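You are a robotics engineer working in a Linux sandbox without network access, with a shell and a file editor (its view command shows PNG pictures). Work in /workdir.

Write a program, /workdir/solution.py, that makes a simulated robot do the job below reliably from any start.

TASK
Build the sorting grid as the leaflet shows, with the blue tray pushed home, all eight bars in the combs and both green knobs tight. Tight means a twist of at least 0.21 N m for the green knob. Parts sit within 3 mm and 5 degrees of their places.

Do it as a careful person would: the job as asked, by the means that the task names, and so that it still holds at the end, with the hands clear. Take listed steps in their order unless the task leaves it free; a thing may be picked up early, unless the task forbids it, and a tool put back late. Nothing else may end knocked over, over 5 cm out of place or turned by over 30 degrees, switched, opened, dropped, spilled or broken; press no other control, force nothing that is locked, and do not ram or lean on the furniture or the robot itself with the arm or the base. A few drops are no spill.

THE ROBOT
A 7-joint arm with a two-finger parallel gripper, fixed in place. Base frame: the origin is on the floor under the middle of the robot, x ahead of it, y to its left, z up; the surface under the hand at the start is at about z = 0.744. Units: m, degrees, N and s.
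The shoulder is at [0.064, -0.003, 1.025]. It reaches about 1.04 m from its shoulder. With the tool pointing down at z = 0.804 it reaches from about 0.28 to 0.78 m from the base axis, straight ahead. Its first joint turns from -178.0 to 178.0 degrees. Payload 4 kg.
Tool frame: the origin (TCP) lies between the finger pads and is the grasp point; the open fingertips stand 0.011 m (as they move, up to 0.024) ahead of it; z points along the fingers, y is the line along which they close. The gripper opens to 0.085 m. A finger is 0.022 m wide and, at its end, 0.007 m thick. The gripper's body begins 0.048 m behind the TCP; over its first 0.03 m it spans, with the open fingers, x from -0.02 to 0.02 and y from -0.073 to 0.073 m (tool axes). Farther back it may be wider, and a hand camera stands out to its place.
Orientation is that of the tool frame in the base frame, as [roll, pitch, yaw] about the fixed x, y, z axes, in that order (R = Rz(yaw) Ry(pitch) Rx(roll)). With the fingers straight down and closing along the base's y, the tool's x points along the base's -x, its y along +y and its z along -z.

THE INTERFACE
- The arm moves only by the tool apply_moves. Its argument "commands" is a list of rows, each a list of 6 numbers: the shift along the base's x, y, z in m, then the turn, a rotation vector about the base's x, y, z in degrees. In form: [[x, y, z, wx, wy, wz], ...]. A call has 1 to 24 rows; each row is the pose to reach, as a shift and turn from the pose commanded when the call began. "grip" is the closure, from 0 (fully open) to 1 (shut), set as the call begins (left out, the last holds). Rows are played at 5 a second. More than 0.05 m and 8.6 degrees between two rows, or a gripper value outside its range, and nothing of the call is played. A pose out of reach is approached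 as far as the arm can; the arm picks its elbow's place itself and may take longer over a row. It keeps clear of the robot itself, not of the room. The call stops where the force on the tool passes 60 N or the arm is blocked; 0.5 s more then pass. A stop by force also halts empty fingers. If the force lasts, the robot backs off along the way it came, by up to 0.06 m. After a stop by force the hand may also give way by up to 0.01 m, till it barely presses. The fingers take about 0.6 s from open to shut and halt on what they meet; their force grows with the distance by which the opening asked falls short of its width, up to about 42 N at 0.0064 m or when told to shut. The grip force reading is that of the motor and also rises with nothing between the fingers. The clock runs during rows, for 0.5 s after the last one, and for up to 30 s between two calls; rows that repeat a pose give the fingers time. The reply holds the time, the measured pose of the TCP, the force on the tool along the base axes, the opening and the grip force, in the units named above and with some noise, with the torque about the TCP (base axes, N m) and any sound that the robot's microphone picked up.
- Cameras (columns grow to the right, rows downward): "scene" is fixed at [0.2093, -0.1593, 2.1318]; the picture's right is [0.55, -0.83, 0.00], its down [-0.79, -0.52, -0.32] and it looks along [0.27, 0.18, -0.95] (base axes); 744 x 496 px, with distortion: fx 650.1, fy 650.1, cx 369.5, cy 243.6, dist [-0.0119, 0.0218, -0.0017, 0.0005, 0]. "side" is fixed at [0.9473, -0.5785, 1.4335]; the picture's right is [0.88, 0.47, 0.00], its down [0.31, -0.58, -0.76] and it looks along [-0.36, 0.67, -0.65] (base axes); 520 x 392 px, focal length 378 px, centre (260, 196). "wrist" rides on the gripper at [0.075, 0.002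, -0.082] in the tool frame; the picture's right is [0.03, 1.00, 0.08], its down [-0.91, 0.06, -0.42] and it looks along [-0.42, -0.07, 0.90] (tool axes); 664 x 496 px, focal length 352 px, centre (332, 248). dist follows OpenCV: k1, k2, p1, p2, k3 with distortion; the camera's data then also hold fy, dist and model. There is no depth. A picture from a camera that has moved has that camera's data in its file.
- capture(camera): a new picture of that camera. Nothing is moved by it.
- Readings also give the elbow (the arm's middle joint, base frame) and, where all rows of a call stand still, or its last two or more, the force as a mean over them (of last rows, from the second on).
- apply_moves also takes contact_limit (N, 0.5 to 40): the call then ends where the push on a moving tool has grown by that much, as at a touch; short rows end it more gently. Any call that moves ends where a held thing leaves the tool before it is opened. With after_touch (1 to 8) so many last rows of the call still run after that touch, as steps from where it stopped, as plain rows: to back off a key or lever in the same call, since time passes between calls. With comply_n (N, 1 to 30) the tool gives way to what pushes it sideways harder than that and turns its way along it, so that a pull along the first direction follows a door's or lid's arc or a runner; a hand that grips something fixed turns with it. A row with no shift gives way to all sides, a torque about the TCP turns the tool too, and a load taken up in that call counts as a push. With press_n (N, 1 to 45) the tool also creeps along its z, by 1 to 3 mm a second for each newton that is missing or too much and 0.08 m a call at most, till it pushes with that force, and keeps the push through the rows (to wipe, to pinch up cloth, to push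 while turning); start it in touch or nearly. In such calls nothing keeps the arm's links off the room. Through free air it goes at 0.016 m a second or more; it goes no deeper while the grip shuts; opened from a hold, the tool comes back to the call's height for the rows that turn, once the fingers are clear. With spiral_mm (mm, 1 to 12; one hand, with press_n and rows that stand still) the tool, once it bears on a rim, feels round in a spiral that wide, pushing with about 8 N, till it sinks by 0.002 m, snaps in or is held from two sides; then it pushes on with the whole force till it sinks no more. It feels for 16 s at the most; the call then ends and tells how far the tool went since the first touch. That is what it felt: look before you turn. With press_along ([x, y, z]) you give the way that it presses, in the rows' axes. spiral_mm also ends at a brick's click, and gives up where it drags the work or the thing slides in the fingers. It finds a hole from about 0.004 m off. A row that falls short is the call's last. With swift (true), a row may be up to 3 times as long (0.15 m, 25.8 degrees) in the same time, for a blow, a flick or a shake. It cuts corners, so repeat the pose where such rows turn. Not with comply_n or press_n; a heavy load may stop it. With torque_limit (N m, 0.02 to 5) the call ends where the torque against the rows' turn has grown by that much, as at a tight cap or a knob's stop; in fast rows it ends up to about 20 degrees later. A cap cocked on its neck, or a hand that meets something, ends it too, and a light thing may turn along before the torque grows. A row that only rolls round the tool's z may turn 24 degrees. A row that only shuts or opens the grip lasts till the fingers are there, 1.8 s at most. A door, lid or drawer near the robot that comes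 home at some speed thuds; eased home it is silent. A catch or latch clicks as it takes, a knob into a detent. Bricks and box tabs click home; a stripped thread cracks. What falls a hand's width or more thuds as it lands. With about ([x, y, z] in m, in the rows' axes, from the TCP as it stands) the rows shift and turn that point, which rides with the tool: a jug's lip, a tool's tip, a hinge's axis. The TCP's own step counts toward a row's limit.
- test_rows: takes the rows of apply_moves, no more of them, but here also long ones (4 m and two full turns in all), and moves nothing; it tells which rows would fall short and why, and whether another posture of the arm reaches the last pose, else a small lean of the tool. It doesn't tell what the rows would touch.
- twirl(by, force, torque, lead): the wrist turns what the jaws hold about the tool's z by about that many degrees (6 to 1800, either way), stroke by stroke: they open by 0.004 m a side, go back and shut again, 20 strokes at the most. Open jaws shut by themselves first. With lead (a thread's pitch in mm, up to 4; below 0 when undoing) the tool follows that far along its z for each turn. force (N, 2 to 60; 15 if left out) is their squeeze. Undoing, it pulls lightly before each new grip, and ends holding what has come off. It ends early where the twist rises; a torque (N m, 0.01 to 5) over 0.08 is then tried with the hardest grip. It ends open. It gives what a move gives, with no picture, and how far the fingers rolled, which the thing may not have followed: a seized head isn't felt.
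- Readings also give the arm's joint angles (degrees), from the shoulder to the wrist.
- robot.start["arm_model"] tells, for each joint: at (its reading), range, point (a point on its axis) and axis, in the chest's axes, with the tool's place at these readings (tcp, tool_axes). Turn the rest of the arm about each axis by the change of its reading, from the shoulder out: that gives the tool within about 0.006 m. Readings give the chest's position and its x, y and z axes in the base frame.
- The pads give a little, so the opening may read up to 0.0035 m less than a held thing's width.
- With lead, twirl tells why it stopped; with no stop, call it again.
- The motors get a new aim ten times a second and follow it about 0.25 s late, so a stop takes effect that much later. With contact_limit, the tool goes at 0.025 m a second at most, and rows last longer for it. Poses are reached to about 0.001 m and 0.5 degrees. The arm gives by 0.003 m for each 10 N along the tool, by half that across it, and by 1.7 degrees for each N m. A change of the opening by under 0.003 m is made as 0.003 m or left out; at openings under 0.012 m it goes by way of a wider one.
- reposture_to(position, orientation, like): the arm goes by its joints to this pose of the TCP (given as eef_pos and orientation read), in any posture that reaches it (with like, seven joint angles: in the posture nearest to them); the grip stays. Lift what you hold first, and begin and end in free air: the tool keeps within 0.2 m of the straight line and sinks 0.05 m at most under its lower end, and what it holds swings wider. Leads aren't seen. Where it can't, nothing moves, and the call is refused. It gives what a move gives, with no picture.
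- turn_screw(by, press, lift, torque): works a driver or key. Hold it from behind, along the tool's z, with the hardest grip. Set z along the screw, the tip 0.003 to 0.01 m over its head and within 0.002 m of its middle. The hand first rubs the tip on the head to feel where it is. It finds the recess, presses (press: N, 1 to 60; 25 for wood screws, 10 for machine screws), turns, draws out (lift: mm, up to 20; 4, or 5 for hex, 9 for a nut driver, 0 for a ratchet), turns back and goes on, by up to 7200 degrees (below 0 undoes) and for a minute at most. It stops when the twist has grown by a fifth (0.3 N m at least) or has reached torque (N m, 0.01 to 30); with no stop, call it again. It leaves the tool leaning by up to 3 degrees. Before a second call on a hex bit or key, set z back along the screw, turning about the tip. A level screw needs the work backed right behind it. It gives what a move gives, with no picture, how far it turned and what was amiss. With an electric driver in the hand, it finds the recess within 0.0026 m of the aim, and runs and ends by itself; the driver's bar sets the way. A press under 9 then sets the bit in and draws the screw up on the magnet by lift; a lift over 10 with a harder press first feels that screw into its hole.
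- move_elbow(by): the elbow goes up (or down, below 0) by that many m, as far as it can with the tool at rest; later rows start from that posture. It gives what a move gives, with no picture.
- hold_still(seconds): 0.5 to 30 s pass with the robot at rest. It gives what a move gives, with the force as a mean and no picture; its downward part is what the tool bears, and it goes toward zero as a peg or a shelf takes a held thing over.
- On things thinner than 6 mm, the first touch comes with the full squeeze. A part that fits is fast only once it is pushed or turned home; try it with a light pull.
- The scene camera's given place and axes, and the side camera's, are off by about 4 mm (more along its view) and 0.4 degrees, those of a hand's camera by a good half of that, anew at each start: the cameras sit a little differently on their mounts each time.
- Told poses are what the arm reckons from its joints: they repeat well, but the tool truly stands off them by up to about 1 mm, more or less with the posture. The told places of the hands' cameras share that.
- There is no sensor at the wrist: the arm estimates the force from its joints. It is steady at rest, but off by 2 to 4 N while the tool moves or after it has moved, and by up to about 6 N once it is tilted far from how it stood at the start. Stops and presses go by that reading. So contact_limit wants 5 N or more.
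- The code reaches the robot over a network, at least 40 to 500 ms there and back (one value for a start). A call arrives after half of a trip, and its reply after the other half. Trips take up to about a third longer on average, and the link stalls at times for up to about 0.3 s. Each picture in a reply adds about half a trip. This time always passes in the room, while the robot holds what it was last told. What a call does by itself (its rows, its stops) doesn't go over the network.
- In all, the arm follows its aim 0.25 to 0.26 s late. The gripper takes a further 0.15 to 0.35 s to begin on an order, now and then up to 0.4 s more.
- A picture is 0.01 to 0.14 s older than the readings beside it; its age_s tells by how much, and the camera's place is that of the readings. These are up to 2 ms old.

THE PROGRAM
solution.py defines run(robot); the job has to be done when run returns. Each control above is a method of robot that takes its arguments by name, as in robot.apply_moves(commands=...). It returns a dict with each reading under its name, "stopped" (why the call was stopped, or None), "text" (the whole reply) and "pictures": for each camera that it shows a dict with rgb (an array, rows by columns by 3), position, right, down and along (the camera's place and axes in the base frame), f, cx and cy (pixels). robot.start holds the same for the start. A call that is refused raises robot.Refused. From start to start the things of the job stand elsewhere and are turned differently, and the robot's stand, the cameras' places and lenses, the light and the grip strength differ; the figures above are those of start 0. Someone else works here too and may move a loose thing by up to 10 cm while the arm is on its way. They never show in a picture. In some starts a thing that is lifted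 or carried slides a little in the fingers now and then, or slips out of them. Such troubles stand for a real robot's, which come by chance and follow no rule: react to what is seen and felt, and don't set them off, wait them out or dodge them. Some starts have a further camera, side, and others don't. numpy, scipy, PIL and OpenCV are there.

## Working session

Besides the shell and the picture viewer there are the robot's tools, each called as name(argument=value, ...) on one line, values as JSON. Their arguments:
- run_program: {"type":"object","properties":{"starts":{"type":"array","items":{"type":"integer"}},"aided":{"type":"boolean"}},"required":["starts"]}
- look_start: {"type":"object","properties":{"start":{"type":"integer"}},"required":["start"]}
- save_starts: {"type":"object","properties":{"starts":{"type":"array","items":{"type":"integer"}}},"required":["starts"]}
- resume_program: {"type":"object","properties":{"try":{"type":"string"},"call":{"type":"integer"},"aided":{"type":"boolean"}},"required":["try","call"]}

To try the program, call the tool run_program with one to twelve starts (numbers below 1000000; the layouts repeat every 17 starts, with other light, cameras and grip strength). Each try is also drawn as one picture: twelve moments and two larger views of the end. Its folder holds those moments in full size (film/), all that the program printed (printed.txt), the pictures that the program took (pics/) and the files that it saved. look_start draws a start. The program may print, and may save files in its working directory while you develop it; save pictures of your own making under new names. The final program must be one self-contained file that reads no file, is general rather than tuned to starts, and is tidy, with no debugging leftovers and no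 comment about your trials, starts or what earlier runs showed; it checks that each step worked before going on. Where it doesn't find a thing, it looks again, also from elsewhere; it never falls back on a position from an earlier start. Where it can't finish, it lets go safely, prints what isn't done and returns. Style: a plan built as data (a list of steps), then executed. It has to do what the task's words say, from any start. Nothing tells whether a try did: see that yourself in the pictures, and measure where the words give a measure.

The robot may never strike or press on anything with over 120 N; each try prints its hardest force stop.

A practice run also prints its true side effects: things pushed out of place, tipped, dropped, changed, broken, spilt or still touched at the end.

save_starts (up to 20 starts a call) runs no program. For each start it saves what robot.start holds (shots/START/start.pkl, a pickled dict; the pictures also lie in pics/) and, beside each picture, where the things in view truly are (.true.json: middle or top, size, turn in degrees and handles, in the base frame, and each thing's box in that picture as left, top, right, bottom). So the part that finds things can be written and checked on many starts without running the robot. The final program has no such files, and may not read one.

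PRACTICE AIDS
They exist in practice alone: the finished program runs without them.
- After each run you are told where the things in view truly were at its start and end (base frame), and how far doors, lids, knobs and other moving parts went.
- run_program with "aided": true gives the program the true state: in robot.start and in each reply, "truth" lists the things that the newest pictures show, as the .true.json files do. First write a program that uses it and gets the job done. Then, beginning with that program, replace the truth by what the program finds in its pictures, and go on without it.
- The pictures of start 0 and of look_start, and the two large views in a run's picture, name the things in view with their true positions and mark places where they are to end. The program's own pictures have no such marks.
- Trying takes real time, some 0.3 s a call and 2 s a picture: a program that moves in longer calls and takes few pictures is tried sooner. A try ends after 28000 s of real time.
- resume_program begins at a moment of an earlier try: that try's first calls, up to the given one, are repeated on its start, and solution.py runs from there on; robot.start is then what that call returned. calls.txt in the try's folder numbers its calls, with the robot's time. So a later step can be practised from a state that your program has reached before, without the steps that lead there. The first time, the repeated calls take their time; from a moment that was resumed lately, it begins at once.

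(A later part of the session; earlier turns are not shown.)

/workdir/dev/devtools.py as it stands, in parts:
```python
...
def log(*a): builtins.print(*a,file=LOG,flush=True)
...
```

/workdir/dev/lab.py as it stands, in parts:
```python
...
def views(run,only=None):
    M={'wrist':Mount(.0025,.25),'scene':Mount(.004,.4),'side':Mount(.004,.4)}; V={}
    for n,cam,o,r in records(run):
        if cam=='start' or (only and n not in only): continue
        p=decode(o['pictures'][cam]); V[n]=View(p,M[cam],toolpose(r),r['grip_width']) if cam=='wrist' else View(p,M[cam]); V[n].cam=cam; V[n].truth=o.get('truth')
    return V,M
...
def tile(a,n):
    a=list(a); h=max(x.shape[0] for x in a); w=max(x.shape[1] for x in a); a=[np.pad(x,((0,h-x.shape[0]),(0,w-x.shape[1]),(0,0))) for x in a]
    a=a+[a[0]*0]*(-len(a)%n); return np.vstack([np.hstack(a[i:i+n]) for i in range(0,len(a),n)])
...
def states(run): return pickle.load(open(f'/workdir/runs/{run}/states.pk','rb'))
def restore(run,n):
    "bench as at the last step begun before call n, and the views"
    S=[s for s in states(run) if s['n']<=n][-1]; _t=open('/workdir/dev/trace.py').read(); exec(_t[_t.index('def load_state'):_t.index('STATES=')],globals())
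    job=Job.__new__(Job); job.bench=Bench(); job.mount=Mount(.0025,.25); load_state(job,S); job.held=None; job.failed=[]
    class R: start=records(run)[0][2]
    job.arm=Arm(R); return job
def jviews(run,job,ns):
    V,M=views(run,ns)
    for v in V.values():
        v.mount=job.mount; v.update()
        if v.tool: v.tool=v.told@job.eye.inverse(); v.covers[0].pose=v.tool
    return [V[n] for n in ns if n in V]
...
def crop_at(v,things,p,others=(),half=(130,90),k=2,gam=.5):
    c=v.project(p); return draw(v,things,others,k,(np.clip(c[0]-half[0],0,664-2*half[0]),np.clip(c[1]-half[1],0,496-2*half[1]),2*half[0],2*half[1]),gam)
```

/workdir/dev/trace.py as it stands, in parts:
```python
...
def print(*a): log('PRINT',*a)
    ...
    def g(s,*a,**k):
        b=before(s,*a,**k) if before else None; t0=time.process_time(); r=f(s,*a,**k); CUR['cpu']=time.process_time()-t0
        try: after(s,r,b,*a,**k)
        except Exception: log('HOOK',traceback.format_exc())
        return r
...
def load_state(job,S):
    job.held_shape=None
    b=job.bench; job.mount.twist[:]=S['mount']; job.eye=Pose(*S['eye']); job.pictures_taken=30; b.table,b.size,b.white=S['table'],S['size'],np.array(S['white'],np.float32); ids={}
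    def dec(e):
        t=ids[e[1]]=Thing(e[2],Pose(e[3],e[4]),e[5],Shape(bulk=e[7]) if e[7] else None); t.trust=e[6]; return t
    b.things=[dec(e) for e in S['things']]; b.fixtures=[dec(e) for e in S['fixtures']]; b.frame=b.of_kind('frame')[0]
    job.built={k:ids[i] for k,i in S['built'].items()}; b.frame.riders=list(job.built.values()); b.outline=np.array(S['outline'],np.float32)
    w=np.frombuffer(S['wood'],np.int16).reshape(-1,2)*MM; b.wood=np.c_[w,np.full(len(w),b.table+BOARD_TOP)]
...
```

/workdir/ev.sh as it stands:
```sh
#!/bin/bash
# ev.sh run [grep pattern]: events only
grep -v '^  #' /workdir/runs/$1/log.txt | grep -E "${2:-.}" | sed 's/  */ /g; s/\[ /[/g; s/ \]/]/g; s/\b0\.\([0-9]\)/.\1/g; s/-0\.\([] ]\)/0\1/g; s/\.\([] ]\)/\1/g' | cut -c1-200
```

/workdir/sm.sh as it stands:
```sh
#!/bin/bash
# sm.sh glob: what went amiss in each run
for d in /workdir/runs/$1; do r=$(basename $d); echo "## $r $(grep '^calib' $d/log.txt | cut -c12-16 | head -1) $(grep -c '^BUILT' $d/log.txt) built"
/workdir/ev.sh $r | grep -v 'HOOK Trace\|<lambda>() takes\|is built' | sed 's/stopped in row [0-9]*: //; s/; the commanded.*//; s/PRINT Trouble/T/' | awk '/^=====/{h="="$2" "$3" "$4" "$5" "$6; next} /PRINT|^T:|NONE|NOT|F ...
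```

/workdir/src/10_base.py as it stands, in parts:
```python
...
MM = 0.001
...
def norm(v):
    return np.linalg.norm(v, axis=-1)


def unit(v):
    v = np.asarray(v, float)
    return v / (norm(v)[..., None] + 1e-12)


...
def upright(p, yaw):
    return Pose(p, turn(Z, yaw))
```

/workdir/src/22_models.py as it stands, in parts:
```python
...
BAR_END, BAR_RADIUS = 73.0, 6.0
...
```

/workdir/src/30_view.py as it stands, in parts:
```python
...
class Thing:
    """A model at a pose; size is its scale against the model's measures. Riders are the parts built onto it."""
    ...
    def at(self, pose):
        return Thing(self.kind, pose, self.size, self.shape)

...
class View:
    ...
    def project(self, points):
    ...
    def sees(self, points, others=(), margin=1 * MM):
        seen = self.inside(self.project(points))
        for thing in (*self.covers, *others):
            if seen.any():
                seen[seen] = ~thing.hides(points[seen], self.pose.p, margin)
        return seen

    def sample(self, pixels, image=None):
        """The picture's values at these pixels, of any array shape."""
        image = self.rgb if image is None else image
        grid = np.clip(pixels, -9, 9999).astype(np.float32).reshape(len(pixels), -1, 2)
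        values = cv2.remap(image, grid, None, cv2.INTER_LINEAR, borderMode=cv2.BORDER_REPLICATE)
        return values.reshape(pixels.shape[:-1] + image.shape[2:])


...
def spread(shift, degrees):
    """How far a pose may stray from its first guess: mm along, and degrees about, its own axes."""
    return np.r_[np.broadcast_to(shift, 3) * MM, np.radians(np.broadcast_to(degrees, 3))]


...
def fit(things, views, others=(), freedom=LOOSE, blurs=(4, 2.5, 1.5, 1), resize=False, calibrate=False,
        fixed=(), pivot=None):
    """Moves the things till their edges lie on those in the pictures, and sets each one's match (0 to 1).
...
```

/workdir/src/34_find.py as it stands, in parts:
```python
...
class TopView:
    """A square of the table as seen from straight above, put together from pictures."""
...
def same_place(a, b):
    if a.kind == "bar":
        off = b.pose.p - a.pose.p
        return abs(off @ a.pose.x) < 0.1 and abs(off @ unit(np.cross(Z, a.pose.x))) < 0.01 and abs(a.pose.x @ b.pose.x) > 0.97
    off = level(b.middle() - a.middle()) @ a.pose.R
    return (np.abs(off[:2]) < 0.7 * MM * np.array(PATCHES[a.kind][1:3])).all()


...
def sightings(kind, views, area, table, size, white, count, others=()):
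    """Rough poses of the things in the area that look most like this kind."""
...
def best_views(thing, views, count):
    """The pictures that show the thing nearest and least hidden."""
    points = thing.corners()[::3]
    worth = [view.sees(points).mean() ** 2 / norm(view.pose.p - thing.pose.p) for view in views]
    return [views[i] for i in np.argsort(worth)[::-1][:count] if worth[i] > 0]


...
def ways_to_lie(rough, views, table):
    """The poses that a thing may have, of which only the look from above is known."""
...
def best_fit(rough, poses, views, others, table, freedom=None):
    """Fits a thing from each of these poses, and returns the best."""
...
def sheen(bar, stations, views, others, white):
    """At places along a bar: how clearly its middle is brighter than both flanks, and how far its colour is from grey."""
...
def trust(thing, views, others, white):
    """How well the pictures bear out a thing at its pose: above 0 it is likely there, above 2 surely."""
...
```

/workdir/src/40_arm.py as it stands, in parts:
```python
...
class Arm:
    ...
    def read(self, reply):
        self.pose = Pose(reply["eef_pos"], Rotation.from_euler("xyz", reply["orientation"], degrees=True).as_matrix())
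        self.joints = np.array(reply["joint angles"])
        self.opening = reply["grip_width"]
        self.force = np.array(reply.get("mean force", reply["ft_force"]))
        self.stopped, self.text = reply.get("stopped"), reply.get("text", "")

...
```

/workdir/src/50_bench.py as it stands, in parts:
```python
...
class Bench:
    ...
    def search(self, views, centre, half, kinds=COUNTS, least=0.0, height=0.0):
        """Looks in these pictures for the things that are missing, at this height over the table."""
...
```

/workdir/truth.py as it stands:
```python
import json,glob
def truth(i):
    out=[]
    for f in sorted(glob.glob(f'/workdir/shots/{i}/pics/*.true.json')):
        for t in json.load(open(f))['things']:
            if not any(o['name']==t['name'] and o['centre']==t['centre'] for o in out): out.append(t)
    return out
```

run_program(starts=[69,72,73,74,75,78,81,82,83], aided=true)

```text
start 69: the program ran to its end; ended at 1253 s after 553 calls; force stops 0; side effects: none; picture: runs/021_start69/film.png
truly, at the start (base frame, m): brown grid frame middle [0.539, 0.348, 0.79], turned -40.0 degrees; blue catch tray middle [0.424, 0.19, 0.765], turned 56.0 degrees; black comb middle [0.237, 0.287, 0.764], turned -116.0 degrees; yellow clamp strip middle [0.26, 0.383, 0.768], turned 42.0 degrees; grid bar middle [0.308, 0.586, 0.752], turned 61.0 degrees; grid bar middle [0.407, 0.475, 0.769], turned 128.0 degrees; grid bar middle [0.488, 0.562, 0.752], turned -37.0 degrees; grid bar middle [0.414, 0.553, 0.769], turned 141.0 degrees; black comb middle [0.703, -0.072, 0.763], turned 57.0 degrees; yellow clamp strip middle [0.649, 0.094, 0.768], turned 44.0 degrees; grid bar middle [0.819, 0.135, 0.752], turned 42.0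 degrees; grid bar middle [0.625, 0.168, 0.756], turned 176.0 degrees; grid bar middle [0.74, 0.245, 0.769], turned 140.0 degrees; grid bar middle [0.769, 0.279, 0.769], turned 140.0 degrees; green knob middle [0.135, 0.396, 0.765], turned -123.0 degrees; green knob middle [0.584, 0.075, 0.765], turned -25.0 degrees
truly, at the end (base frame, m): brown grid frame middle [0.538, 0.348, 0.79], turned -40.0 degrees; blue catch tray middle [0.527, 0.334, 0.774], turned -40.0 degrees; black comb middle [0.603, 0.293, 0.807], turned -41.0 degrees; yellow clamp strip middle [0.603, 0.293, 0.822], turned -40.0 degrees; grid bar middle [0.521, 0.327, 0.81], turned -40.0 degrees; grid bar middle [0.579, 0.397, 0.81], turned 140.0 degrees; grid bar middle [0.557, 0.368, 0.81], turned 140.0 degrees; grid bar middle [0.509, 0.313, 0.81], turned -40.0 degrees; black comb middle [0.474, 0.402, 0.807], turned 140.0 degrees; yellow clamp strip middle [0.474, 0.403, 0.822], turned 140.0 degrees; grid bar middle [0.497, 0.298, 0.81], turned -40.0 degrees; grid bar middle [0.568, 0.383, 0.81], turned 140.0 degrees; grid bar middle [0.544, 0.355, 0.81], turned 140.0 degrees; grid bar middle [0.533, 0.34, 0.81], turned 140.0 degrees; green knob middle [0.468, 0.408, 0.839], turned 77.0 degrees; green knob middle [0.609, 0.288, 0.839], turned -127.0 degrees

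start 72: the program ran to its end; ended at 1319 s after 535 calls; force stops 0; side effects: none; picture: runs/021_start72/film.png
truly, at the start (base frame, m): brown grid frame middle [0.611, 0.267, 0.784], turned 139.0 degrees; blue catch tray middle [0.477, 0.11, 0.76], turned 39.0 degrees; black comb middle [0.268, 0.254, 0.758], turned -134.0 degrees; yellow clamp strip middle [0.328, 0.31, 0.762], turned -131.0 degrees; grid bar middle [0.305, 0.44, 0.747], turned 118.0 degrees; grid bar middle [0.438, 0.265, 0.747], turned -133.0 degrees; grid bar middle [0.458, 0.433, 0.764], turned -17.0 degrees; grid bar middle [0.486, 0.554, 0.747], turned 132.0 degrees; black comb middle [0.572, -0.053, 0.758], turned -134.0 degrees; yellow clamp strip middle [0.659, 0.014, 0.762], turned 13.0 degrees; grid bar middle [0.906, 0.131, 0.747], turned -51.0 degrees; grid bar middle [0.81, -0.087, 0.749], turned -55.0 degrees; grid bar middle [0.79, 0.122, 0.764], turned 118.0 degrees; grid bar middle [0.752, 0.057, 0.763], turned 123.0 degrees; green knob middle [0.231, 0.354, 0.76], turned -136.0 degrees; green knob middle [0.675, -0.139, 0.76], turned 81.0 degrees
truly, at the end (base frame, m): brown grid frame middle [0.611, 0.267, 0.784], turned 139.0 degrees; blue catch tray middle [0.623, 0.28, 0.768], turned 139.0 degrees; black comb middle [0.673, 0.213, 0.801], turned -41.0 degrees; yellow clamp strip middle [0.673, 0.212, 0.816], turned -41.0 degrees; grid bar middle [0.582, 0.234, 0.804], turned -41.0 degrees; grid bar middle [0.652, 0.316, 0.804], turned 139.0 degrees; grid bar middle [0.641, 0.302, 0.804], turned -41.0 degrees; grid bar middle [0.605, 0.261, 0.804], turned -41.0 degrees; black comb middle [0.549, 0.322, 0.801], turned 139.0 degrees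; yellow clamp strip middle [0.548, 0.322, 0.816], turned 139.0 degrees; grid bar middle [0.593, 0.247, 0.804], turned 139.0 degrees; grid bar middle [0.571, 0.219, 0.804], turned -41.0 degrees; grid bar middle [0.628, 0.289, 0.804], turned 139.0 degrees; grid bar middle [0.618, 0.274, 0.804], turned 139.0 degrees; green knob middle [0.542, 0.327, 0.832], turned 67.0 degrees; green knob middle [0.679, 0.207, 0.832], turned -33.0 degrees

start 73: the program ran to its end; ended at 1215 s after 513 calls; force stops 0; side effects: none; picture: runs/021_start73/film.png
truly, at the start (base frame, m): brown grid frame middle [0.52, -0.097, 0.79], turned -96.0 degrees; blue catch tray middle [0.337, -0.117, 0.765], turned 3.0 degrees; black comb middle [0.271, 0.183, 0.763], turned -174.0 degrees; yellow clamp strip middle [0.367, 0.151, 0.766], turned 9.0 degrees; grid bar middle [0.474, -0.314, 0.769], turned 95.0 degrees; grid bar middle [0.517, -0.31, 0.769], turned -85.0 degrees; grid bar middle [0.531, 0.252, 0.752], turned 11.0 degrees; grid bar middle [0.633, 0.165, 0.757], turned -169.0 degrees; black comb middle [0.294, -0.307, 0.763], turned -165.0 degrees; yellow clamp strip middle [0.379, -0.342, 0.766], turned 22.0 degrees; grid bar middle [0.547, -0.446, 0.752], turned 13.0 degrees; grid bar middle [0.503, 0.145, 0.769], turned 91.0 degrees; grid bar middle [0.371, -0.46, 0.759], turned 150.0 degrees; grid bar middle [0.656, -0.263, 0.752], turned 89.0 degrees; green knob middle [0.338, 0.023, 0.757], turned -177.0 degrees; green knob middle [0.301, -0.543, 0.757], turned 81.0 degrees
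truly, at the end (base frame, m): brown grid frame middle [0.52, -0.097, 0.79], turned -96.0 degrees; blue catch tray middle [0.502, -0.095, 0.773], turned -96.0 degrees; black comb middle [0.528, -0.014, 0.806], turned 84.0 degrees; yellow clamp strip middle [0.528, -0.014, 0.821], turned 84.0 degrees; grid bar middle [0.546, -0.099, 0.809], turned 84.0 degrees; grid bar middle [0.565, -0.102, 0.809], turned -96.0 degrees; grid bar middle [0.475, -0.092, 0.809], turned -96.0 degrees; grid bar middle [0.51, -0.097, 0.809], turned 84.0 degrees; black comb middle [0.511, -0.18, 0.806], turned -96.0 degrees; yellow clamp strip middle [0.511, -0.18, 0.821], turned -96.0 degrees; grid bar middle [0.493, -0.094, 0.809], turned -96.0 degrees; grid bar middle [0.529, -0.097, 0.809], turned -96.0 degrees; grid bar middle [0.456, -0.09, 0.809], turned 84.0 degrees; grid bar middle [0.583, -0.104, 0.809], turned 84.0 degrees; green knob middle [0.51, -0.189, 0.838], turned 120.0 degrees; green knob middle [0.529, -0.006, 0.838], turned 125.0 degrees

start 74: the program ran to its end; ended at 1291 s after 541 calls; force stops 0; side effects: none; picture: runs/021_start74/film.png
truly, at the start (base frame, m): brown grid frame middle [0.491, -0.26, 0.785], turned -179.0 degrees; blue catch tray middle [0.298, -0.284, 0.763], turned 1.0 degrees; black comb middle [0.273, -0.091, 0.763], turned 152.0 degrees; yellow clamp strip middle [0.365, -0.098, 0.767], turned 129.0 degrees; grid bar middle [0.449, -0.084, 0.767], turned 87.0 degrees; grid bar middle [0.439, 0.024, 0.757], turned -12.0 degrees; grid bar middle [0.529, -0.089, 0.767], turned 87.0 degrees; grid bar middle [0.607, -0.087, 0.751], turned -90.0 degrees; black comb middle [0.244, -0.482, 0.763], turned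 169.0 degrees; yellow clamp strip middle [0.354, -0.493, 0.767], turned 168.0 degrees; grid bar middle [0.453, -0.663, 0.751], turned 92.0 degrees; grid bar middle [0.323, -0.711, 0.754], turned -27.0 degrees; grid bar middle [0.462, -0.532, 0.757], turned 151.0 degrees; grid bar middle [0.602, -0.569, 0.755], turned -4.0 degrees; green knob middle [0.265, -0.005, 0.764], turned -103.0 degrees; green knob middle [0.467, -0.421, 0.756], turned -130.0 degrees
truly, at the end (base frame, m): brown grid frame middle [0.491, -0.26, 0.785], turned -179.0 degrees; blue catch tray middle [0.491, -0.243, 0.77], turned -179.0 degrees; black comb middle [0.416, -0.261, 0.8], turned -180.0 degrees; yellow clamp strip middle [0.416, -0.261, 0.814], turned -180.0 degrees; grid bar middle [0.493, -0.301, 0.803], turned -179.0 degrees; grid bar middle [0.492, -0.251, 0.803], turned 1.0 degrees; grid bar middle [0.492, -0.317, 0.803], turned -179.0 degrees; grid bar middle [0.491, -0.285, 0.803], turned 1.0 degrees; black comb middle [0.567, -0.259, 0.8], turned 1.0 degrees; yellow clamp strip middle [0.567, -0.259, 0.814], turned 1.0 degrees; grid bar middle [0.492, -0.235, 0.803], turned -179.0 degrees; grid bar middle [0.492, -0.203, 0.803], turned 1.0 degrees; grid bar middle [0.492, -0.268, 0.803], turned -179.0 degrees; grid bar middle [0.492, -0.219, 0.803], turned 1.0 degrees; green knob middle [0.574, -0.259, 0.829], turned 69.0 degrees; green knob middle [0.408, -0.261, 0.829], turned -94.0 degrees

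start 75: the program ran to its end; ended at 1496 s after 641 calls; force stops 0; side effects: none; picture: runs/021_start75/film.png
truly, at the start (base frame, m): brown grid frame middle [0.586, 0.407, 0.781], turned -51.0 degrees; blue catch tray middle [0.413, 0.273, 0.759], turned 74.0 degrees; black comb middle [0.715, 0.197, 0.759], turned -125.0 degrees; yellow clamp strip middle [0.772, 0.254, 0.763], turned 76.0 degrees; grid bar middle [0.373, 0.484, 0.763], turned -56.0 degrees; grid bar middle [0.145, 0.558, 0.748], turned -115.0 degrees; grid bar middle [0.438, 0.528, 0.763], turned -56.0 degrees; grid bar middle [0.266, 0.566, 0.748], turned 43.0 degrees; black comb middle [0.653, -0.038, 0.755], turned 19.0 degrees; yellow clamp strip middle [0.6, 0.131, 0.763], turned 50.0 degrees; grid bar middle [0.215, 0.377, 0.763], turned 133.0 degrees; grid bar middle [0.22, 0.429, 0.762], turned -50.0 degrees; grid bar middle [0.626, 0.199, 0.748], turned -53.0 degrees; grid bar middle [0.301, 0.456, 0.763], turned 133.0 degrees; green knob middle [0.136, 0.456, 0.752], turned 128.0 degrees; green knob middle [0.691, 0.087, 0.76], turned 21.0 degrees
truly, at the end (base frame, m): brown grid frame middle [0.586, 0.407, 0.781], turned -50.0 degrees; blue catch tray middle [0.573, 0.397, 0.766], turned -50.0 degrees; black comb middle [0.632, 0.351, 0.795], turned -51.0 degrees; yellow clamp strip middle [0.632, 0.351, 0.808], turned -50.0 degrees; grid bar middle [0.605, 0.422, 0.798], turned 130.0 degrees; grid bar middle [0.556, 0.382, 0.798], turned 130.0 degrees; grid bar middle [0.629, 0.442, 0.798], turned 130.0 degrees; grid bar middle [0.581, 0.402, 0.798], turned -50.0 degrees; black comb middle [0.54, 0.463, 0.795], turned 130.0 degrees;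 yellow clamp strip middle [0.539, 0.464, 0.808], turned 130.0 degrees; grid bar middle [0.568, 0.392, 0.798], turned -50.0 degrees; grid bar middle [0.544, 0.372, 0.798], turned 130.0 degrees; grid bar middle [0.617, 0.432, 0.798], turned -50.0 degrees; grid bar middle [0.593, 0.411, 0.798], turned -50.0 degrees; green knob middle [0.535, 0.468, 0.822], turned 19.0 degrees; green knob middle [0.636, 0.346, 0.822], turned -24.0 degrees

start 78: the program ran to its end; ended at 1638 s after 738 calls; force stops 0; side effects: none; picture: runs/021_start78/film.png
truly, at the start (base frame, m): brown grid frame middle [0.61, 0.172, 0.787], turned -50.0 degrees; blue catch tray middle [0.495, 0.056, 0.763], turned -142.0 degrees; black comb middle [0.326, 0.151, 0.762], turned 28.0 degrees; yellow clamp strip middle [0.348, 0.26, 0.765], turned 54.0 degrees; grid bar middle [0.438, 0.331, 0.767], turned 133.0 degrees; grid bar middle [0.47, 0.36, 0.767], turned 133.0 degrees; grid bar middle [0.501, 0.39, 0.767], turned 133.0 degrees; grid bar middle [0.47, 0.222, 0.751], turned 37.0 degrees; black comb middle [0.593, -0.135, 0.762], turned -148.0 degrees; yellow clamp strip middle [0.648, -0.072, 0.765], turned 43.0 degrees; grid bar middle [0.721, -0.025, 0.767], turned 122.0 degrees; grid bar middle [0.758, -0.001, 0.767], turned -58.0 degrees; grid bar middle [0.839, -0.12, 0.751], turned -97.0 degrees; grid bar middle [0.704, 0.102, 0.751], turned 40.0 degrees; green knob middle [0.507, 0.509, 0.755], turned -24.0 degrees; green knob middle [0.699, -0.282, 0.755], turned 48.0 degrees
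truly, at the end (base frame, m): brown grid frame middle [0.61, 0.172, 0.787], turned -50.0 degrees; blue catch tray middle [0.596, 0.161, 0.772], turned -50.0 degrees; black comb middle [0.663, 0.109, 0.804], turned -50.0 degrees; yellow clamp strip middle [0.662, 0.109, 0.818], turned -50.0 degrees; grid bar middle [0.617, 0.177, 0.807], turned 130.0 degrees; grid bar middle [0.603, 0.166, 0.807], turned 130.0 degrees; grid bar middle [0.589, 0.156, 0.807], turned 130.0 degrees; grid bar middle [0.657, 0.211, 0.807], turned -50.0 degrees; black comb middle [0.558, 0.234, 0.804], turned 130.0 degrees; yellow clamp strip middle [0.559, 0.235, 0.818], turned 130.0 degrees; grid bar middle [0.644, 0.201, 0.807], turned 130.0 degrees; grid bar middle [0.63, 0.189, 0.807], turned -50.0 degrees; grid bar middle [0.578, 0.142, 0.807], turned -50.0 degrees; grid bar middle [0.562, 0.134, 0.807], turned 130.0 degrees; green knob middle [0.667, 0.103, 0.835], turned -109.0 degrees; green knob middle [0.553, 0.241, 0.835], turned 59.0 degrees

start 81: the program ran to its end; ended at 1237 s after 543 calls; force stops 0; side effects: none; picture: runs/021_start81/film.png
truly, at the start (base frame, m): brown grid frame middle [0.576, -0.137, 0.782], turned 13.0 degrees; blue catch tray middle [0.351, -0.094, 0.757], turned 4.0 degrees; black comb middle [0.324, 0.117, 0.756], turned 5.0 degrees; yellow clamp strip middle [0.411, 0.122, 0.76], turned -176.0 degrees; grid bar middle [0.485, 0.222, 0.755], turned 109.0 degrees; grid bar middle [0.449, 0.087, 0.744], turned -82.0 degrees; grid bar middle [0.563, 0.192, 0.76], turned -81.0 degrees; grid bar middle [0.707, 0.186, 0.745], turned -124.0 degrees; black comb middle [0.357, -0.385, 0.756], turned -178.0 degrees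; yellow clamp strip middle [0.452, -0.333, 0.76], turned 179.0 degrees; grid bar middle [0.491, -0.402, 0.745], turned -85.0 degrees; grid bar middle [0.647, -0.415, 0.745], turned 10.0 degrees; grid bar middle [0.631, -0.314, 0.762], turned 93.0 degrees; grid bar middle [0.534, -0.457, 0.748], turned -85.0 degrees; green knob middle [0.528, 0.02, 0.749], turned 36.0 degrees; green knob middle [0.381, -0.538, 0.749], turned 147.0 degrees
truly, at the end (base frame, m): brown grid frame middle [0.576, -0.137, 0.782], turned 13.0 degrees; blue catch tray middle [0.579, -0.155, 0.766], turned 13.0 degrees; black comb middle [0.494, -0.156, 0.799], turned -167.0 degrees; yellow clamp strip middle [0.494, -0.156, 0.814], turned -167.0 degrees; grid bar middle [0.564, -0.092, 0.802], turned 13.0 degrees; grid bar middle [0.586, -0.181, 0.802], turned -167.0 degrees; grid bar middle [0.57, -0.11, 0.802], turned -167.0 degrees; grid bar middle [0.562, -0.075, 0.802], turned -167.0 degrees; black comb middle [0.658, -0.118, 0.799], turned 13.0 degrees; yellow clamp strip middle [0.658, -0.118, 0.814], turned 13.0 degrees; grid bar middle [0.583, -0.164, 0.802], turned 13.0 degrees; grid bar middle [0.577, -0.146, 0.802], turned 13.0 degrees; grid bar middle [0.59, -0.199, 0.802], turned -167.0 degrees; grid bar middle [0.574, -0.128, 0.802], turned 13.0 degrees; green knob middle [0.666, -0.117, 0.831], turned 27.0 degrees; green knob middle [0.486, -0.158, 0.831], turned -134.0 degrees

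start 82: the program ran to its end; ended at 3560 s after 1936 calls; force stops 0; side effects: none; picture: runs/021_start82/film.png
truly, at the start (base frame, m): brown grid frame middle [0.517, -0.081, 0.785], turned -85.0 degrees; blue catch tray middle [0.343, -0.108, 0.76], turned -1.0 degrees; black comb middle [0.321, 0.157, 0.759], turned -179.0 degrees; yellow clamp strip middle [0.415, 0.11, 0.763], turned 1.0 degrees; grid bar middle [0.317, 0.285, 0.748], turned -7.0 degrees; grid bar middle [0.546, 0.157, 0.764], turned 97.0 degrees; grid bar middle [0.588, 0.162, 0.764], turned 97.0 degrees; grid bar middle [0.689, 0.177, 0.752], turned 175.0 degrees; black comb middle [0.302, -0.426, 0.759], turned -2.0 degrees; yellow clamp strip middle [0.41, -0.298, 0.763], turned -175.0 degrees; grid bar middle [0.648, -0.197, 0.748], turned -85.0 degrees; grid bar middle [0.532, -0.31, 0.764], turned -89.0 degrees; grid bar middle [0.495, -0.422, 0.757], turned 78.0 degrees; grid bar middle [0.681, -0.369, 0.748], turned 56.0 degrees; green knob middle [0.436, 0.264, 0.752], turned 87.0 degrees; green knob middle [0.55, -0.423, 0.752], turned -154.0 degrees
truly, at the end (base frame, m): brown grid frame middle [0.517, -0.081, 0.785], turned -85.0 degrees; blue catch tray middle [0.499, -0.083, 0.769], turned -85.0 degrees; black comb middle [0.524, -0.164, 0.801], turned -85.0 degrees; yellow clamp strip middle [0.415, 0.11, 0.763], turned 1.0 degrees; grid bar middle [0.473, -0.085, 0.804], turned -85.0 degrees; grid bar middle [0.544, -0.079, 0.804], turned -85.0 degrees; grid bar middle [0.526, -0.08, 0.804], turned -85.0 degrees; grid bar middle [0.689, 0.177, 0.752], turned 175.0 degrees; black comb middle [0.51, 0.0, 0.801], turned 95.0 degrees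; yellow clamp strip middle [0.41, -0.298, 0.763], turned -175.0 degrees; grid bar middle [0.579, -0.076, 0.805], turned -85.0 degrees; grid bar middle [0.561, -0.078, 0.804], turned -85.0 degrees; grid bar middle [0.508, -0.082, 0.804], turned 95.0 degrees; grid bar middle [0.49, -0.083, 0.805], turned 95.0 degrees; green knob middle [0.436, 0.264, 0.752], turned 87.0 degrees; green knob middle [0.55, -0.423, 0.752], turned -154.0 degrees

start 83: the program ran to its end; ended at 1260 s after 562 calls; force stops 0; side effects: none; picture: runs/021_start83/film.png
truly, at the start (base frame, m): brown grid frame middle [0.566, 0.39, 0.782], turned 143.0 degrees; blue catch tray middle [0.401, 0.247, 0.757], turned 42.0 degrees; black comb middle [0.231, 0.411, 0.755], turned 42.0 degrees; yellow clamp strip middle [0.315, 0.436, 0.758], turned 55.0 degrees; grid bar middle [0.668, 0.191, 0.762], turned 137.0 degrees; grid bar middle [0.216, 0.584, 0.745], turned -154.0 degrees; grid bar middle [0.728, 0.256, 0.762], turned 137.0 degrees; grid bar middle [0.367, 0.691, 0.745], turned 10.0 degrees; black comb middle [0.559, 0.087, 0.755], turned 58.0 degrees; yellow clamp strip middle [0.584, 0.137, 0.758], turned -121.0 degrees; grid bar middle [0.344, 0.505, 0.762], turned 138.0 degrees; grid bar middle [0.374, 0.538, 0.762], turned 138.0 degrees; grid bar middle [0.777, 0.068, 0.745], turned 75.0 degrees; grid bar middle [0.433, 0.605, 0.762], turned 138.0 degrees; green knob middle [0.168, 0.38, 0.749], turned 153.0 degrees; green knob middle [0.675, -0.039, 0.749], turned 32.0 degrees
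truly, at the end (base frame, m): brown grid frame middle [0.566, 0.39, 0.782], turned 143.0 degrees; blue catch tray middle [0.577, 0.404, 0.766], turned 143.0 degrees; black comb middle [0.633, 0.339, 0.799], turned -37.0 degrees; yellow clamp strip middle [0.499, 0.44, 0.814], turned 143.0 degrees; grid bar middle [0.592, 0.426, 0.802], turned 143.0 degrees; grid bar middle [0.538, 0.354, 0.802], turned 143.0 degrees; grid bar middle [0.603, 0.44, 0.802], turned 143.0 degrees; grid bar middle [0.549, 0.367, 0.802], turned -37.0 degrees; black comb middle [0.499, 0.44, 0.799], turned 143.0 degrees; yellow clamp strip middle [0.633, 0.339, 0.814], turned -37.0 degrees; grid bar middle [0.571, 0.397, 0.802], turned -37.0 degrees; grid bar middle [0.582, 0.411, 0.802], turned -37.0 degrees; grid bar middle [0.526, 0.339, 0.802], turned -37.0 degrees; grid bar middle [0.56, 0.382, 0.802], turned -37.0 degrees; green knob middle [0.493, 0.445, 0.83], turned -65.0 degrees; green knob middle [0.639, 0.335, 0.83], turned -123.0 degrees
```

```bash
cd /workdir; sed -i "s/grep -v 'HOOK Trace/grep -v 'review tray NOT .[^ ]* -2[0-9]\\\\|held thing left\\\\|HOOK Trace/" sm.sh; ./sm.sh '021_*' 95 14; ./ev.sh 021_start82 | awk '/===== lay in bar 8/{f=1} f' | cut -c1-110 | head -36
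```

```text
## 021_start69 1.075 15 built
=lay in bar 1 #154
pick FAILED
=lay in bar 5 #277
measure bar(417,557,24.0|128)t-.3 GONE [1.3 -5.1 1 0 .2 -13.7] err[-13 -.4 -1.2] tilt9
+found bar(430,540,24.1|128)t1.4 err[8.8 -.3 -1.3] tilt9
T: the bar slipped out of the fingers
=lay in bar 6 #327
+found bar(426,545,26.0|128)t2.1 err[1.3 .1 -3.2] tilt9
=put on the right clamp
T: the strip slipped out of the fingers
=put on the left clamp
+found strip(662,103,17.0|134)t5.5 err[.8 -.7 -.3]
## 021_start72 1.053 15 built
=lay in bar 6 #300
grasp bar cost 16.3 open 35 tips [-7 0 2] pitch 35 roll 0 SWIVEL -20 r .86 cpu0.5
pick FAILED
pick FAILED
## 021_start73 1.064 15 built
## 021_start74 0.959 15 built
=lay in bar 6 #306
measure bar(435,129,11.1|-0)t-5.2 GONE [0 .4 -.6 0 .3 .1] err[58.9 -379.7 46.7] tilt9
+found bar(603,-568,9.0|176)t1.9 err[.8 .8 .4] tilt9
=tighten the left knob #484
grasp knob cost 11.0 open 43 tips [-1 0 9] pitch -7 roll 0 INDIRECT r .21 cpu0.5
SET ASIDE
## 021_start75 0.923 15 built
=find the parts #1 t0/1
survey t5.0 s5.5 s5.4 c5.4 c5.2 k6.1 k6.1 b5.4 b5.2 b5.0 b4.9 b4.6 b4.3 b4.0 r3.3 r2.6 MISSING
=lay in bar 8 #357
+found bar(655,333,36.5|40)t1.1 err[4 99.8 19.8] tilt9
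measure bar(657,335,39.4|42)t-4.3 GONE [2.7 .7 2.8 .1 -2.2 1.5] err[4.5 99.1 16.7] tilt9
+found bar(650,328,35.8|38)t0.7 err[5.3 100.7 21] tilt9
measure bar(651,333,44.8|39)t-6.0 GONE [2.9 3.7 9.2 0 -.2 .5] err[3.2 97 11.8] tilt9
+found bar(644,336,63.0|41)t0.1 err[10.8 89.5 -7.5] tilt9
measure bar(641,338,67.9|44)t-1.8 GONE [-.3 3 4.9 .3 -4.8 2.6] err[14 85.9 -13.9] tilt9
+found bar(641,340,75.1|42)t0.4 err[9.9 84.7 -19.5] tilt9
measure bar(639,338,72.1|42)t-.9 GONE [-2.8 0 -2.8 0 -.2 .2] err[13 84.6 -16.8] tilt9
+found bar(238,407,15.9|130)t-1.4 
measure bar(233,413,18.0|130)t-1.6 GONE [8.2 .2 1.5 .1 -3.8 .6] err[20.4 -.5 -.3] tilt12
+found bar(220,428,20.5|130)t3.2 err[.4 -.6 -.1] tilt12
## 021_start78 1.038 15 built
=lay in bar 1 #164
grasp NONE bar(704,101,5.7|39)t2.5 cpu8.2
=lay in bar 2 #195
grasp NONE bar(704,101,5.7|39)t3.0 cpu8.7
=lay in bar 3 #226
grasp NONE bar(704,101,5.8|39)t2.9 cpu9.8
=lay in bar 4 #256
grasp NONE bar(704,101,5.7|39)t2.8 cpu8.7
=lay in bar 5 #288
grasp NONE bar(704,101,5.8|39)t2.5 cpu8.1
=lay in bar 6 #320
grasp NONE bar(704,101,5.7|39)t2.9 cpu10.3
=lay in bar 7 #352
grasp NONE bar(704,101,5.9|39)t3.1 cpu8.9
## 021_start81 1.073 15 built
=lay in bar 2 #189
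pick FAILED
=lay in bar 7 #344
pick FAILED
measure bar(699,190,7.5|57)t-5.8 GONE [-1.3 7.4 .8 0 .6 0] err[60.4 -2.8 0] tilt72
+found bar(733,242,7.0|57)t2.3 err[-1.7 -2.6 .3] tilt72
review bar NOT [-2.6 1.6 -1.3 0 -.3 -.3]
## 021_start82 1.051 10 built
=put the tray into the
MOUTH True [-1.4 0 0]
=put on the left comb
T: the comb slipped out of the fingers
+found comb(311,-427,8.5|89)t5.2 
=lay in bar 5 #352
measure bar(690,178,10.3|175)t-.3 GONE [-.4 -.8 .5 0 .2 -.4] err[.6 1.2 .1] tilt10
pick FAILED
measure bar(683,-366,13.2|56)t-6.3 GONE [3.5 0 7.2 0 -.1 0] err[-13.7 -83.2 -6.7] tilt180
+found bar(741,-420,10.9|77)t3.4 err[-3.8 -3.8 -4.4] tilt180
+found bar(729,-422,16.2|75)t1.6 err[1.8 -14.8 -9.7] tilt180
=lay in bar 6 #402
measure bar(741,-422,11.2|78)t-15.3 GONE [3 -11.5 -4.9 .1 -5.2 3] err[-1.8 -3.3 -4.7] tilt180
=lay in bar 8 #460
## 021_start83 1.061 15 built
=lay in bar 7 #327
measure bar(776,68,6.4|76)t-2.1 GONE [-1.1 -.8 .5 0 -.4 1.6] err[.7 -1.2 .2]
+found bar(183,650,11.6|47)t1.6 err[-25.8 -69.2 -5.1] tilt63
=lay in bar 8 #360
measure bar(187,654,11.7|47)t-1.5 GONE [5.9 -.2 .2 0 -.2 -.5] err[58.1 -458.1 52] tilt20
+found bar(184,651,12.5|47)t1.1 err[23.7 -461.4 51.2] tilt63
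measure bar(187,654,12.0|47)t-1.0 GONE [4.5 0 -.5 0 -.4 -.2] err[56.9 -458.2 51.4] tilt20
+found bar(186,652,13.0|47)t0.2 err[21.5 -461.2 50.6] tilt63
measure bar(188,655,12.2|47)t-.5 GONE [2.9 .1 -.8 0 .4 -.2] err[55.4 -458.2 51.9] tilt20
+found bar(657,304,28.9|52)t0.4 err[4.7 124.5 34.5] tilt20
measure bar(657,305,28.3|53)t-5.9 GONE [1.2 .7 -.6 .1 -1.8 1.1] err[7.1 123.7 34.7] tilt20
+found bar(776,69,6.8|76)t1.6 err[-.1 -1.5 -.2]
===== lay in bar 8 #460 t799/758
frame [0 .2 .2 0] m0.73 err[0 -.3 -1.6]
+found bar(688,177,10.9|175)t1.4 
measure bar(690,178,10.5|175)t0.1 GONE [-1.8 -.7 -.3 0 .3 -.5] err[1.1 1 -.2] tilt10
+found bar(690,177,10.7|175)t0.8 err[.8 .4 -.3] tilt10
measure bar(690,178,10.4|175)t-.3 GONE [.2 -.6 -.3 0 .2 -.1] err[.6 1 0] tilt10
frame [0 -.3 -.2 0] m0.78 err[0 0 -1.4]
+found bar(728,427,12.4|92)t0.8 
measure bar(728,432,15.3|90)t0.6 ok [5.5 .3 2.6 0 7.2 -2.7] err[-254.6 37.6 -22.8] tilt10
grasp bar cost 5.7 open 26 tips [7 0 2] pitch -35 roll 0 r .80 cpu0.2
pick FAILED
measure bar(739,432,14.5|91)t0.7 ok [-.7 -11.2 -.8 -.1 -.5 1.7] err[-252.5 56.4 -19.6] tilt10
grasp bar cost 7.2 open 26 tips [8 0 3] pitch 42 roll -0 r .80 cpu0.2
pick FAILED
measure bar(747,431,14.8|92)t1.0 ok [-.7 -8.1 .2 -.1 .4 1] err[-250.5 69.1 -21.4] tilt10
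grasp bar cost 7.6 open 26 tips [7 0 1] pitch -28 roll -8 r .81 cpu0.2
pick FAILED
measure bar(750,432,14.9|93)t1.2 ok [.4 -2.3 .1 0 .4 .1] err[-250.6 71.8 -23.1] tilt10
grasp bar cost 9.0 open 26 tips [-3 0 3] pitch -42 roll -4 r .81 cpu0.5
pick FAILED
measure bar(752,433,8.4|95)t1.3 ok [2.1 -3 -6.3 0 -6.2 2.5] err[-249.6 85.6 10.6] tilt10
grasp bar cost 17.3 open 26 tips [8 0 5] pitch 42 roll 4 r .82 cpu0.9
pick FAILED
measure bar(754,437,8.5|95)t1.7 ok [3.6 -2.2 -.1 0 0 -.4] err[-253.8 86.1 10.8] tilt10
grasp bar cost 19.2 open 26 tips [42 0 4] pitch -35 roll -8 r .82 cpu1.2
pick FAILED
measure bar(750,437,12.1|93)t0.3 GONE [.1 4.2 3.6 -.1 -2.7 -1.9] err[-255.8 73.4 19.4] tilt10
frame [.3 -.3 .2 0] m0.75 err[-.3 .3 -1.5]
+found bar(751,439,13.2|94)t1.5 
measure bar(750,437,11.1|93)t0.7 ok [-2.9 1.1 -2 -.1 -1.1 -1.7] err[-255.8 73.6 17.2] tilt10
grasp bar cost 11.6 open 26 tips [18 0 3] pitch -35 roll -4 r .82 cpu0.8
pick FAILED
PRINT Trouble: no bar could be picked up
frame [-.3 .7 -.1 0] m0.74 err[0 -.4 -1.4]
measure bar(755,439,7.2|93)t1.8 ok [2.3 -4.5 -4.1 0 2.9 .7] err[-257.9 81.5 8] tilt10
grasp bar cost 23.1 open 26 tips [-3 0 5] pitch -42 roll -4 r .82 cpu0.9
```

```bash
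cd /workdir && grep -n "def sheen" -A26 src/34_find.py; cat >> dev/lab.py <<'E'

def measured(run,pattern):
    "bar measurements matching: (line, thing, capture numbers, job)"
    L=open(f'/workdir/runs/{run}/log.txt').read(); out=[]
    for m in re.finditer(r'measure bar\((-?\d+),(-?\d+),(-?[\d.]+)\|(-?\d+)\)t(-?[\d.]+) (\w+)[^\n]*',L):
        if re.search(pattern,m.group(0)): out.append((m,[int(x) for x in re.findall(r'# (\d+) capture',L[max(0,m.start()-3000):m.start()])][-2:]))
    return out
E
cat > /tmp/e.py <<'E'
exec(open('/workdir/dev/lab.py').read())
ims=[]
for run,pat in (('021_start82',r'\(690,178'),('021_start82',r'\(750,432'),('021_start83',r'\(776,68'),('021_start83',r'\(187,654')):
    m,ns=measured(run,pat)[0]; job=restore(run,ns[0]); vs=jviews(run,job,ns); b=job.bench
    x,y,z,a=map(float,m.groups()[:4]); t=Thing('bar',upright(np.array([x*MM,y*MM,b.table+z*MM]),a),b.size)
    oth=[o for o in b.things if not(o.kind=='bar' and same_place(o,t))]
    print(run,ns,sheen(t,np.linspace(-66,66,23),vs,oth,b.white),sheen(t,np.r_[82:101:6,-100:-81:6],vs,oth,b.white),trust(t,vs,oth,b.white))
    ims+=[crop_at(v,[t],t.pose.p,half=(125,130),k=1.1,gam=.8) for v in vs]
cv2.imwrite('/workdir/v/a.png',tile(ims,4))
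E
python /tmp/e.py
```

```text
231:def sheen(bar, stations, views, others, white):
232-    """At places along a bar: how clearly its middle is brighter than both flanks, and how far its colour is from grey."""
233-    streaks, tints = [0.0], [1.0]
234-    for view in views:
235-        points = bar.pose @ np.outer(stations * MM * bar.size, X)
236-        points = points[view.sees(points, others, 0.0), None]
237-        if len(points):
238-            across = unit(np.cross(bar.pose.x, points - view.pose.p)) * BAR_RADIUS * MM * bar.size
239-            rgb = view.sample(view.project(points + across * np.linspace(-1.05, 1.05, 15)[:, None]))
240-            logs = np.log((rgb + 4) / (white + 4))
241-            light = logs.min(2)
242-            left, right = np.minimum.accumulate(light, 1), np.minimum.accumulate(light[:, ::-1], 1)[:, ::-1]
243-            streak = (light - np.maximum(left, right)).max(1)
244-            streaks += list(streak ** 2 / (streak ** 2 + 0.15 ** 2))
245-            tints += list(np.ptp(logs[:, 3:-3].mean(1), axis=1))
246-    return np.mean(streaks), np.percentile(tints, 75)
247-
248-
249-def colour_at(kind, points, views, others, white):
250-    """The mean likeness of the colour seen at these points."""
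251-    seen = [(view, points[view.sees(points, others, 0.0)]) for view in views]
252-    found = [likeness(kind, view.sample(view.project(shown)), white) for view, shown in seen if len(shown)]
253-    return np.concatenate(found).mean() if found else 0.0
254-
255-
256-def walled(frame, end, views, white):
257-    """How much wood shows across one end of the frame (1: its back, -1: its opening)."""
021_start82 [355, 357] (np.float64(0.8704208721743619), np.float64(0.08779918029904366)) (np.float64(0.2246866193677609), np.float64(0.44884051382541656)) -1.15485256253901
021_start82 [604, 607] (np.float64(0.7825700749266655), np.float64(0.04738640412688255)) (np.float64(0.05981587383848819), np.float64(0.5557417720556259)) 0.06651436813627853
021_start83 [330, 333] (np.float64(0.9119045303222981), np.float64(0.07823753356933594)) (np.float64(0.5381014901213348), np.float64(0.3057343661785126)) -2.1103689576516986
021_start83 [363, 366] (np.float64(0.7937941735095166), np.float64(0.21559911966323853)) (np.float64(0.04761970312231117), np.float64(0.36159780621528625)) -1.4878837156679756
```

View /workdir/v/a.png

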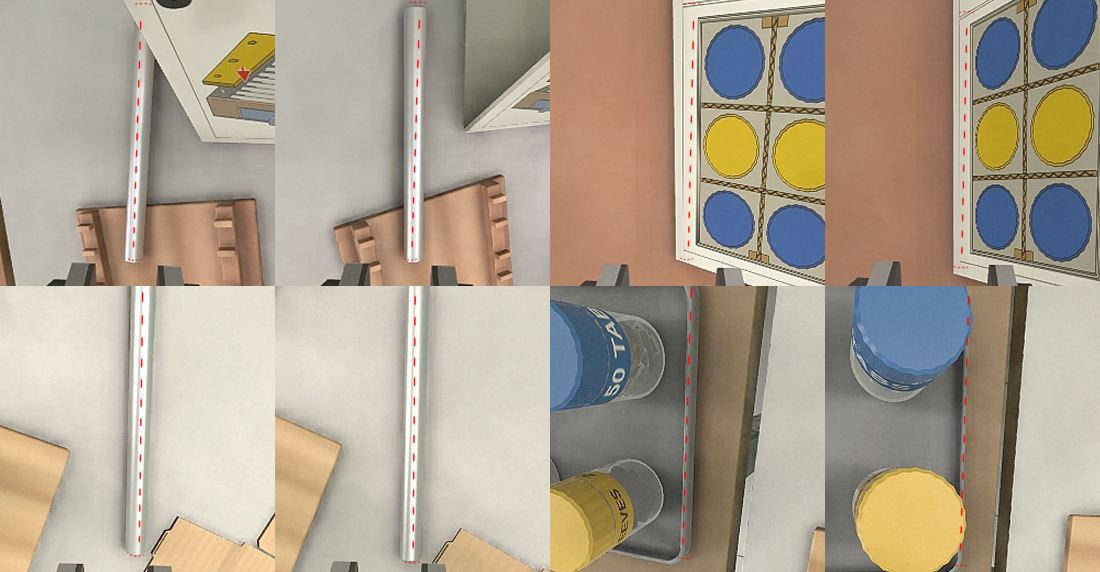

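```bash
cd /workdir && sed -n '/^def sightings/,/^def best_fit/p' src/34_find.py | head -105; cat > dev/bardata.py <<'E'
exec(open('/workdir/dev/lab.py').read())
ST=np.arange(-105,106,3.); AC=np.linspace(-2,2,33)
def strips(t,views,others,white):
    out=[]
    for v in views:
        P=t.pose@np.outer(ST*MM*t.size,X); seen=v.sees(P,others,0.0); P=P[:,None]
        ac=unit(np.cross(t.pose.x,P-v.pose.p))*BAR_RADIUS*MM*t.size
        out.append((np.log((v.sample(v.project(P+ac*AC[:,None]))+4)/(white+4)).astype(np.float16),seen,norm(v.pose.p-t.pose.p),ac[35,0,2]/(BAR_RADIUS*MM*t.size)))
    return out
def cands(run,b,views,ns,centre,half,count,start=None):
    T={}
    for v in views:
        for x in v.truth: T[tuple(x['centre'])]=x
    T=list(T.values()); bars=[np.array(x['centre']) for x in T if x['name'].endswith('bar')]
    oth=[t for t in b.things if t.kind!='bar' or t in b.frame.riders]; out=[]; got=[]
    for rough in ([start] if start else [])+list(sightings('bar',views,TopView(centre,half),b.table,b.size,b.white,count,oth)):
        shown=best_views(rough,views,5)
        if not shown: continue
        t=best_fit(rough,[rough.pose] if rough is start else ways_to_lie(rough,shown,b.table),shown,oth,b.table)
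        if any(norm(t.pose.p-g.pose.p)<.004 for g,_ in got) or any(same_place(t,r) for r in b.frame.riders if r.kind=='bar'): continue
        got.append((t,shown))
    def lab(t):
        d=min([np.abs((c-t.pose.p)@t.pose.R)*1e3 for c in bars] or [np.full(3,999)],key=lambda d:norm(d*[.1,1,.5]))
        return 1 if (d<[5,3.5,6]).all() else 2 if (d<[110,9,18]).all() else 0
    real=[t for t,_ in got if lab(t)==1]
    for t,shown in got:
        o=oth+[r for r in real if not same_place(r,t)]
        u=t.at(t.pose); tr=fit([u],shown,o,spread(.01,.01),(1,))
        if not tr: continue
        E,B=np.vstack([x.edges for x in tr]),np.concatenate([x.best for x in tr])
        ends=[(B[e].sum(),e.sum()) for e in((E[:,6]==0)&(s*E[:,0]>0) for s in(-1,1))]
        out.append(dict(run=run,ns=[ns[views.index(v)] for v in shown],p=t.pose.p,R=t.pose.R,z=t.pose.p[2]-b.table,label=lab(t),ends=ends,trust=trust(t,shown,o,b.white),strips=strips(t,shown,o,b.white),close=len(views)<3))
    return out
for run in sys.argv[1:]:
  try:
    L=open(f'/workdir/runs/{run}/log.txt').read(); S=states(run); job=restore(run,S[0]['n']); D=[]
    sv=[int(x) for x in re.findall(r'# (\d+) capture wrist',L) if int(x)<=S[0]['n']][:-7]
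    pairs=[]; seen=[]
    for m in re.finditer(r'capture wrist\nmeasure (\w+)\((-?\d+),(-?\d+),(-?[\d.]+)\|(-?\d+)',L):
        x,y,z,a=map(float,m.groups()[1:]); ns=[int(x) for x in re.findall(r'# (\d+) capture',L[max(0,m.start()-3000):m.end()])][-2:]
        if sum(np.hypot(x-u,y-w)<25 for u,w in seen)<2 and m.group(1) in('bar','knob'): pairs.append((ns,m.group(1),x,y,z,a)); seen.append((x,y))
    N=sorted(set(sv+sum((p[0] for p in pairs),[]))); V=dict(zip(N,jviews(run,job,N))); b=job.bench
    D+=cands(run,b,[V[n] for n in sv],sv,b.frame.pose.p,.64,26)
    for ns,k,x,y,z,a in pairs:
        load_state(job,[s for s in S if s['n']<=ns[0]][-1]); b=job.bench; c=np.array([x*MM,y*MM,b.table+z*MM])
        D+=cands(run,b,[V[n] for n in ns],ns,c,.26,8,Thing('bar',upright(c,a),b.size) if k=='bar' else None)
    pickle.dump(D,open(f'/tmp/bd_{run}.pk','wb')); print(run,len(D),flush=True)
  except Exception as e: print(run,'ERR',repr(e))
E
R=($(ls -d runs/02[01]_* runs/018_* | xargs -n1 basename)); A=""; B=""; for i in ${!R[@]}; do if ((i%2)); then A="$A ${R[$i]}"; else B="$B ${R[$i]}"; fi; done
export OMP_NUM_THREADS=1 OPENBLAS_NUM_THREADS=1; (nohup python dev/bardata.py $A >/tmp/o1 2>&1 &) ; (nohup python dev/bardata.py $B >/tmp/o2 2>&1 &) ; sleep 200; cat /tmp/o1 /tmp/o2
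```

```text
def sightings(kind, views, area, table, size, white, count, others=()):
    """Rough poses of the things in the area that look most like this kind."""
    found = []
    if kind == "bar":
        for height in (6 * MM, 14 * MM, 22 * MM):
            image = likeness(kind, area.colours(views, table + height, white), white)
            peaks = area.peaks(image, tube_response(2 * BAR_END * MM * size), np.arange(0, 180, 3), count, 0.35)
            found += [(score, pose + (table + height) * Z) for score, pose in peaks]
    else:
        height, length, width, step = PATCHES[kind]
        image = likeness(kind, area.colours(views, table + height * MM, white), white)
        for other in others if kind == "rack" else ():
            area.paint(image, other, 0.7 if other.kind == "bar" else 0.0)
        response = patch_response(length * MM * size, width * MM * size, 0.016)
        middle = level(Thing(kind, Pose(), size).middle()) * (kind in ("comb", "strip"))
        peaks = area.peaks(image, response, np.arange(0, 180, step), count, 0.25)
        found = [(score, pose @ Pose(table * Z - middle)) for score, pose in peaks]
    found.sort(key=lambda pair: -pair[0])
    return distinct([Thing(kind, pose, size) for _, pose in found[:40 * count]])[:count]


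def best_views(thing, views, count):
    """The pictures that show the thing nearest and least hidden."""
    points = thing.corners()[::3]
    worth = [view.sees(points).mean() ** 2 / norm(view.pose.p - thing.pose.p) for view in views]
    return [views[i] for i in np.argsort(worth)[::-1][:count] if worth[i] > 0]


def freedom_of(thing):
    """How far a fit may move a thing that lies on the bench."""
    return {"bar": spread((15, 8, 8), (0.01, 7, 5)), "knob": spread(10, (0.01, 0.01, 10)), "frame": STANDING,
            "rack": SLIDING}.get(thing.kind, spread(15, 8))


def ways_to_lie(rough, views, table):
    """The poses that a thing may have, of which only the look from above is known."""
    if rough.kind == "bar":
        ray = max((unit(view.pose.p - rough.pose.p) for view in views), key=lambda way: way[2])
        return [(rough.pose + ray * (table + height * MM - rough.pose.p[2]) / ray[2]) @ Pose(R=turn(Y, pitch))
                for height, pitch in ((6, 0), (14, 0), (22, 0), (14, 6), (14, -6))]
    yaws = {"frame": (0, 90, 180, 270), "knob": (0, 12, 24), "rack": (-2, 2)}.get(rough.kind, (0, 180))
    lifts = {"comb": (0, 8), "strip": (5, 16), "knob": (0, 8)}.get(rough.kind, (0,))
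    middle = level(rough.pose.local(rough.middle())) * (rough.kind in ("comb", "strip"))
    return [rough.pose @ upright(middle + lift * MM * Z, yaw) @ Pose(-middle) for yaw in yaws for lift in lifts]


def sunk(thing, table):
    """How deep a thing would be in the table."""
    return max(0, table - thing.corners()[:, 2].min())


def best_fit(rough, poses, views, others, table, freedom=None):
018_start10 94
018_start12 26
018_start14 41
018_start16 109
018_start8 107
020_start10 26
020_start52 26
020_start56 26
020_start63 79
020_start66 88
021_start72 85
021_start74 94
021_start78 119
021_start82 133
018_start1 92
018_start11 111
018_start13 25
018_start15 26
018_start7 49
018_start9 123
020_start14 26
020_start54 90
020_start58 26
020_start64 65
021_start69 89
021_start73 96
021_start75 105
021_start81 102
021_start83 101
```

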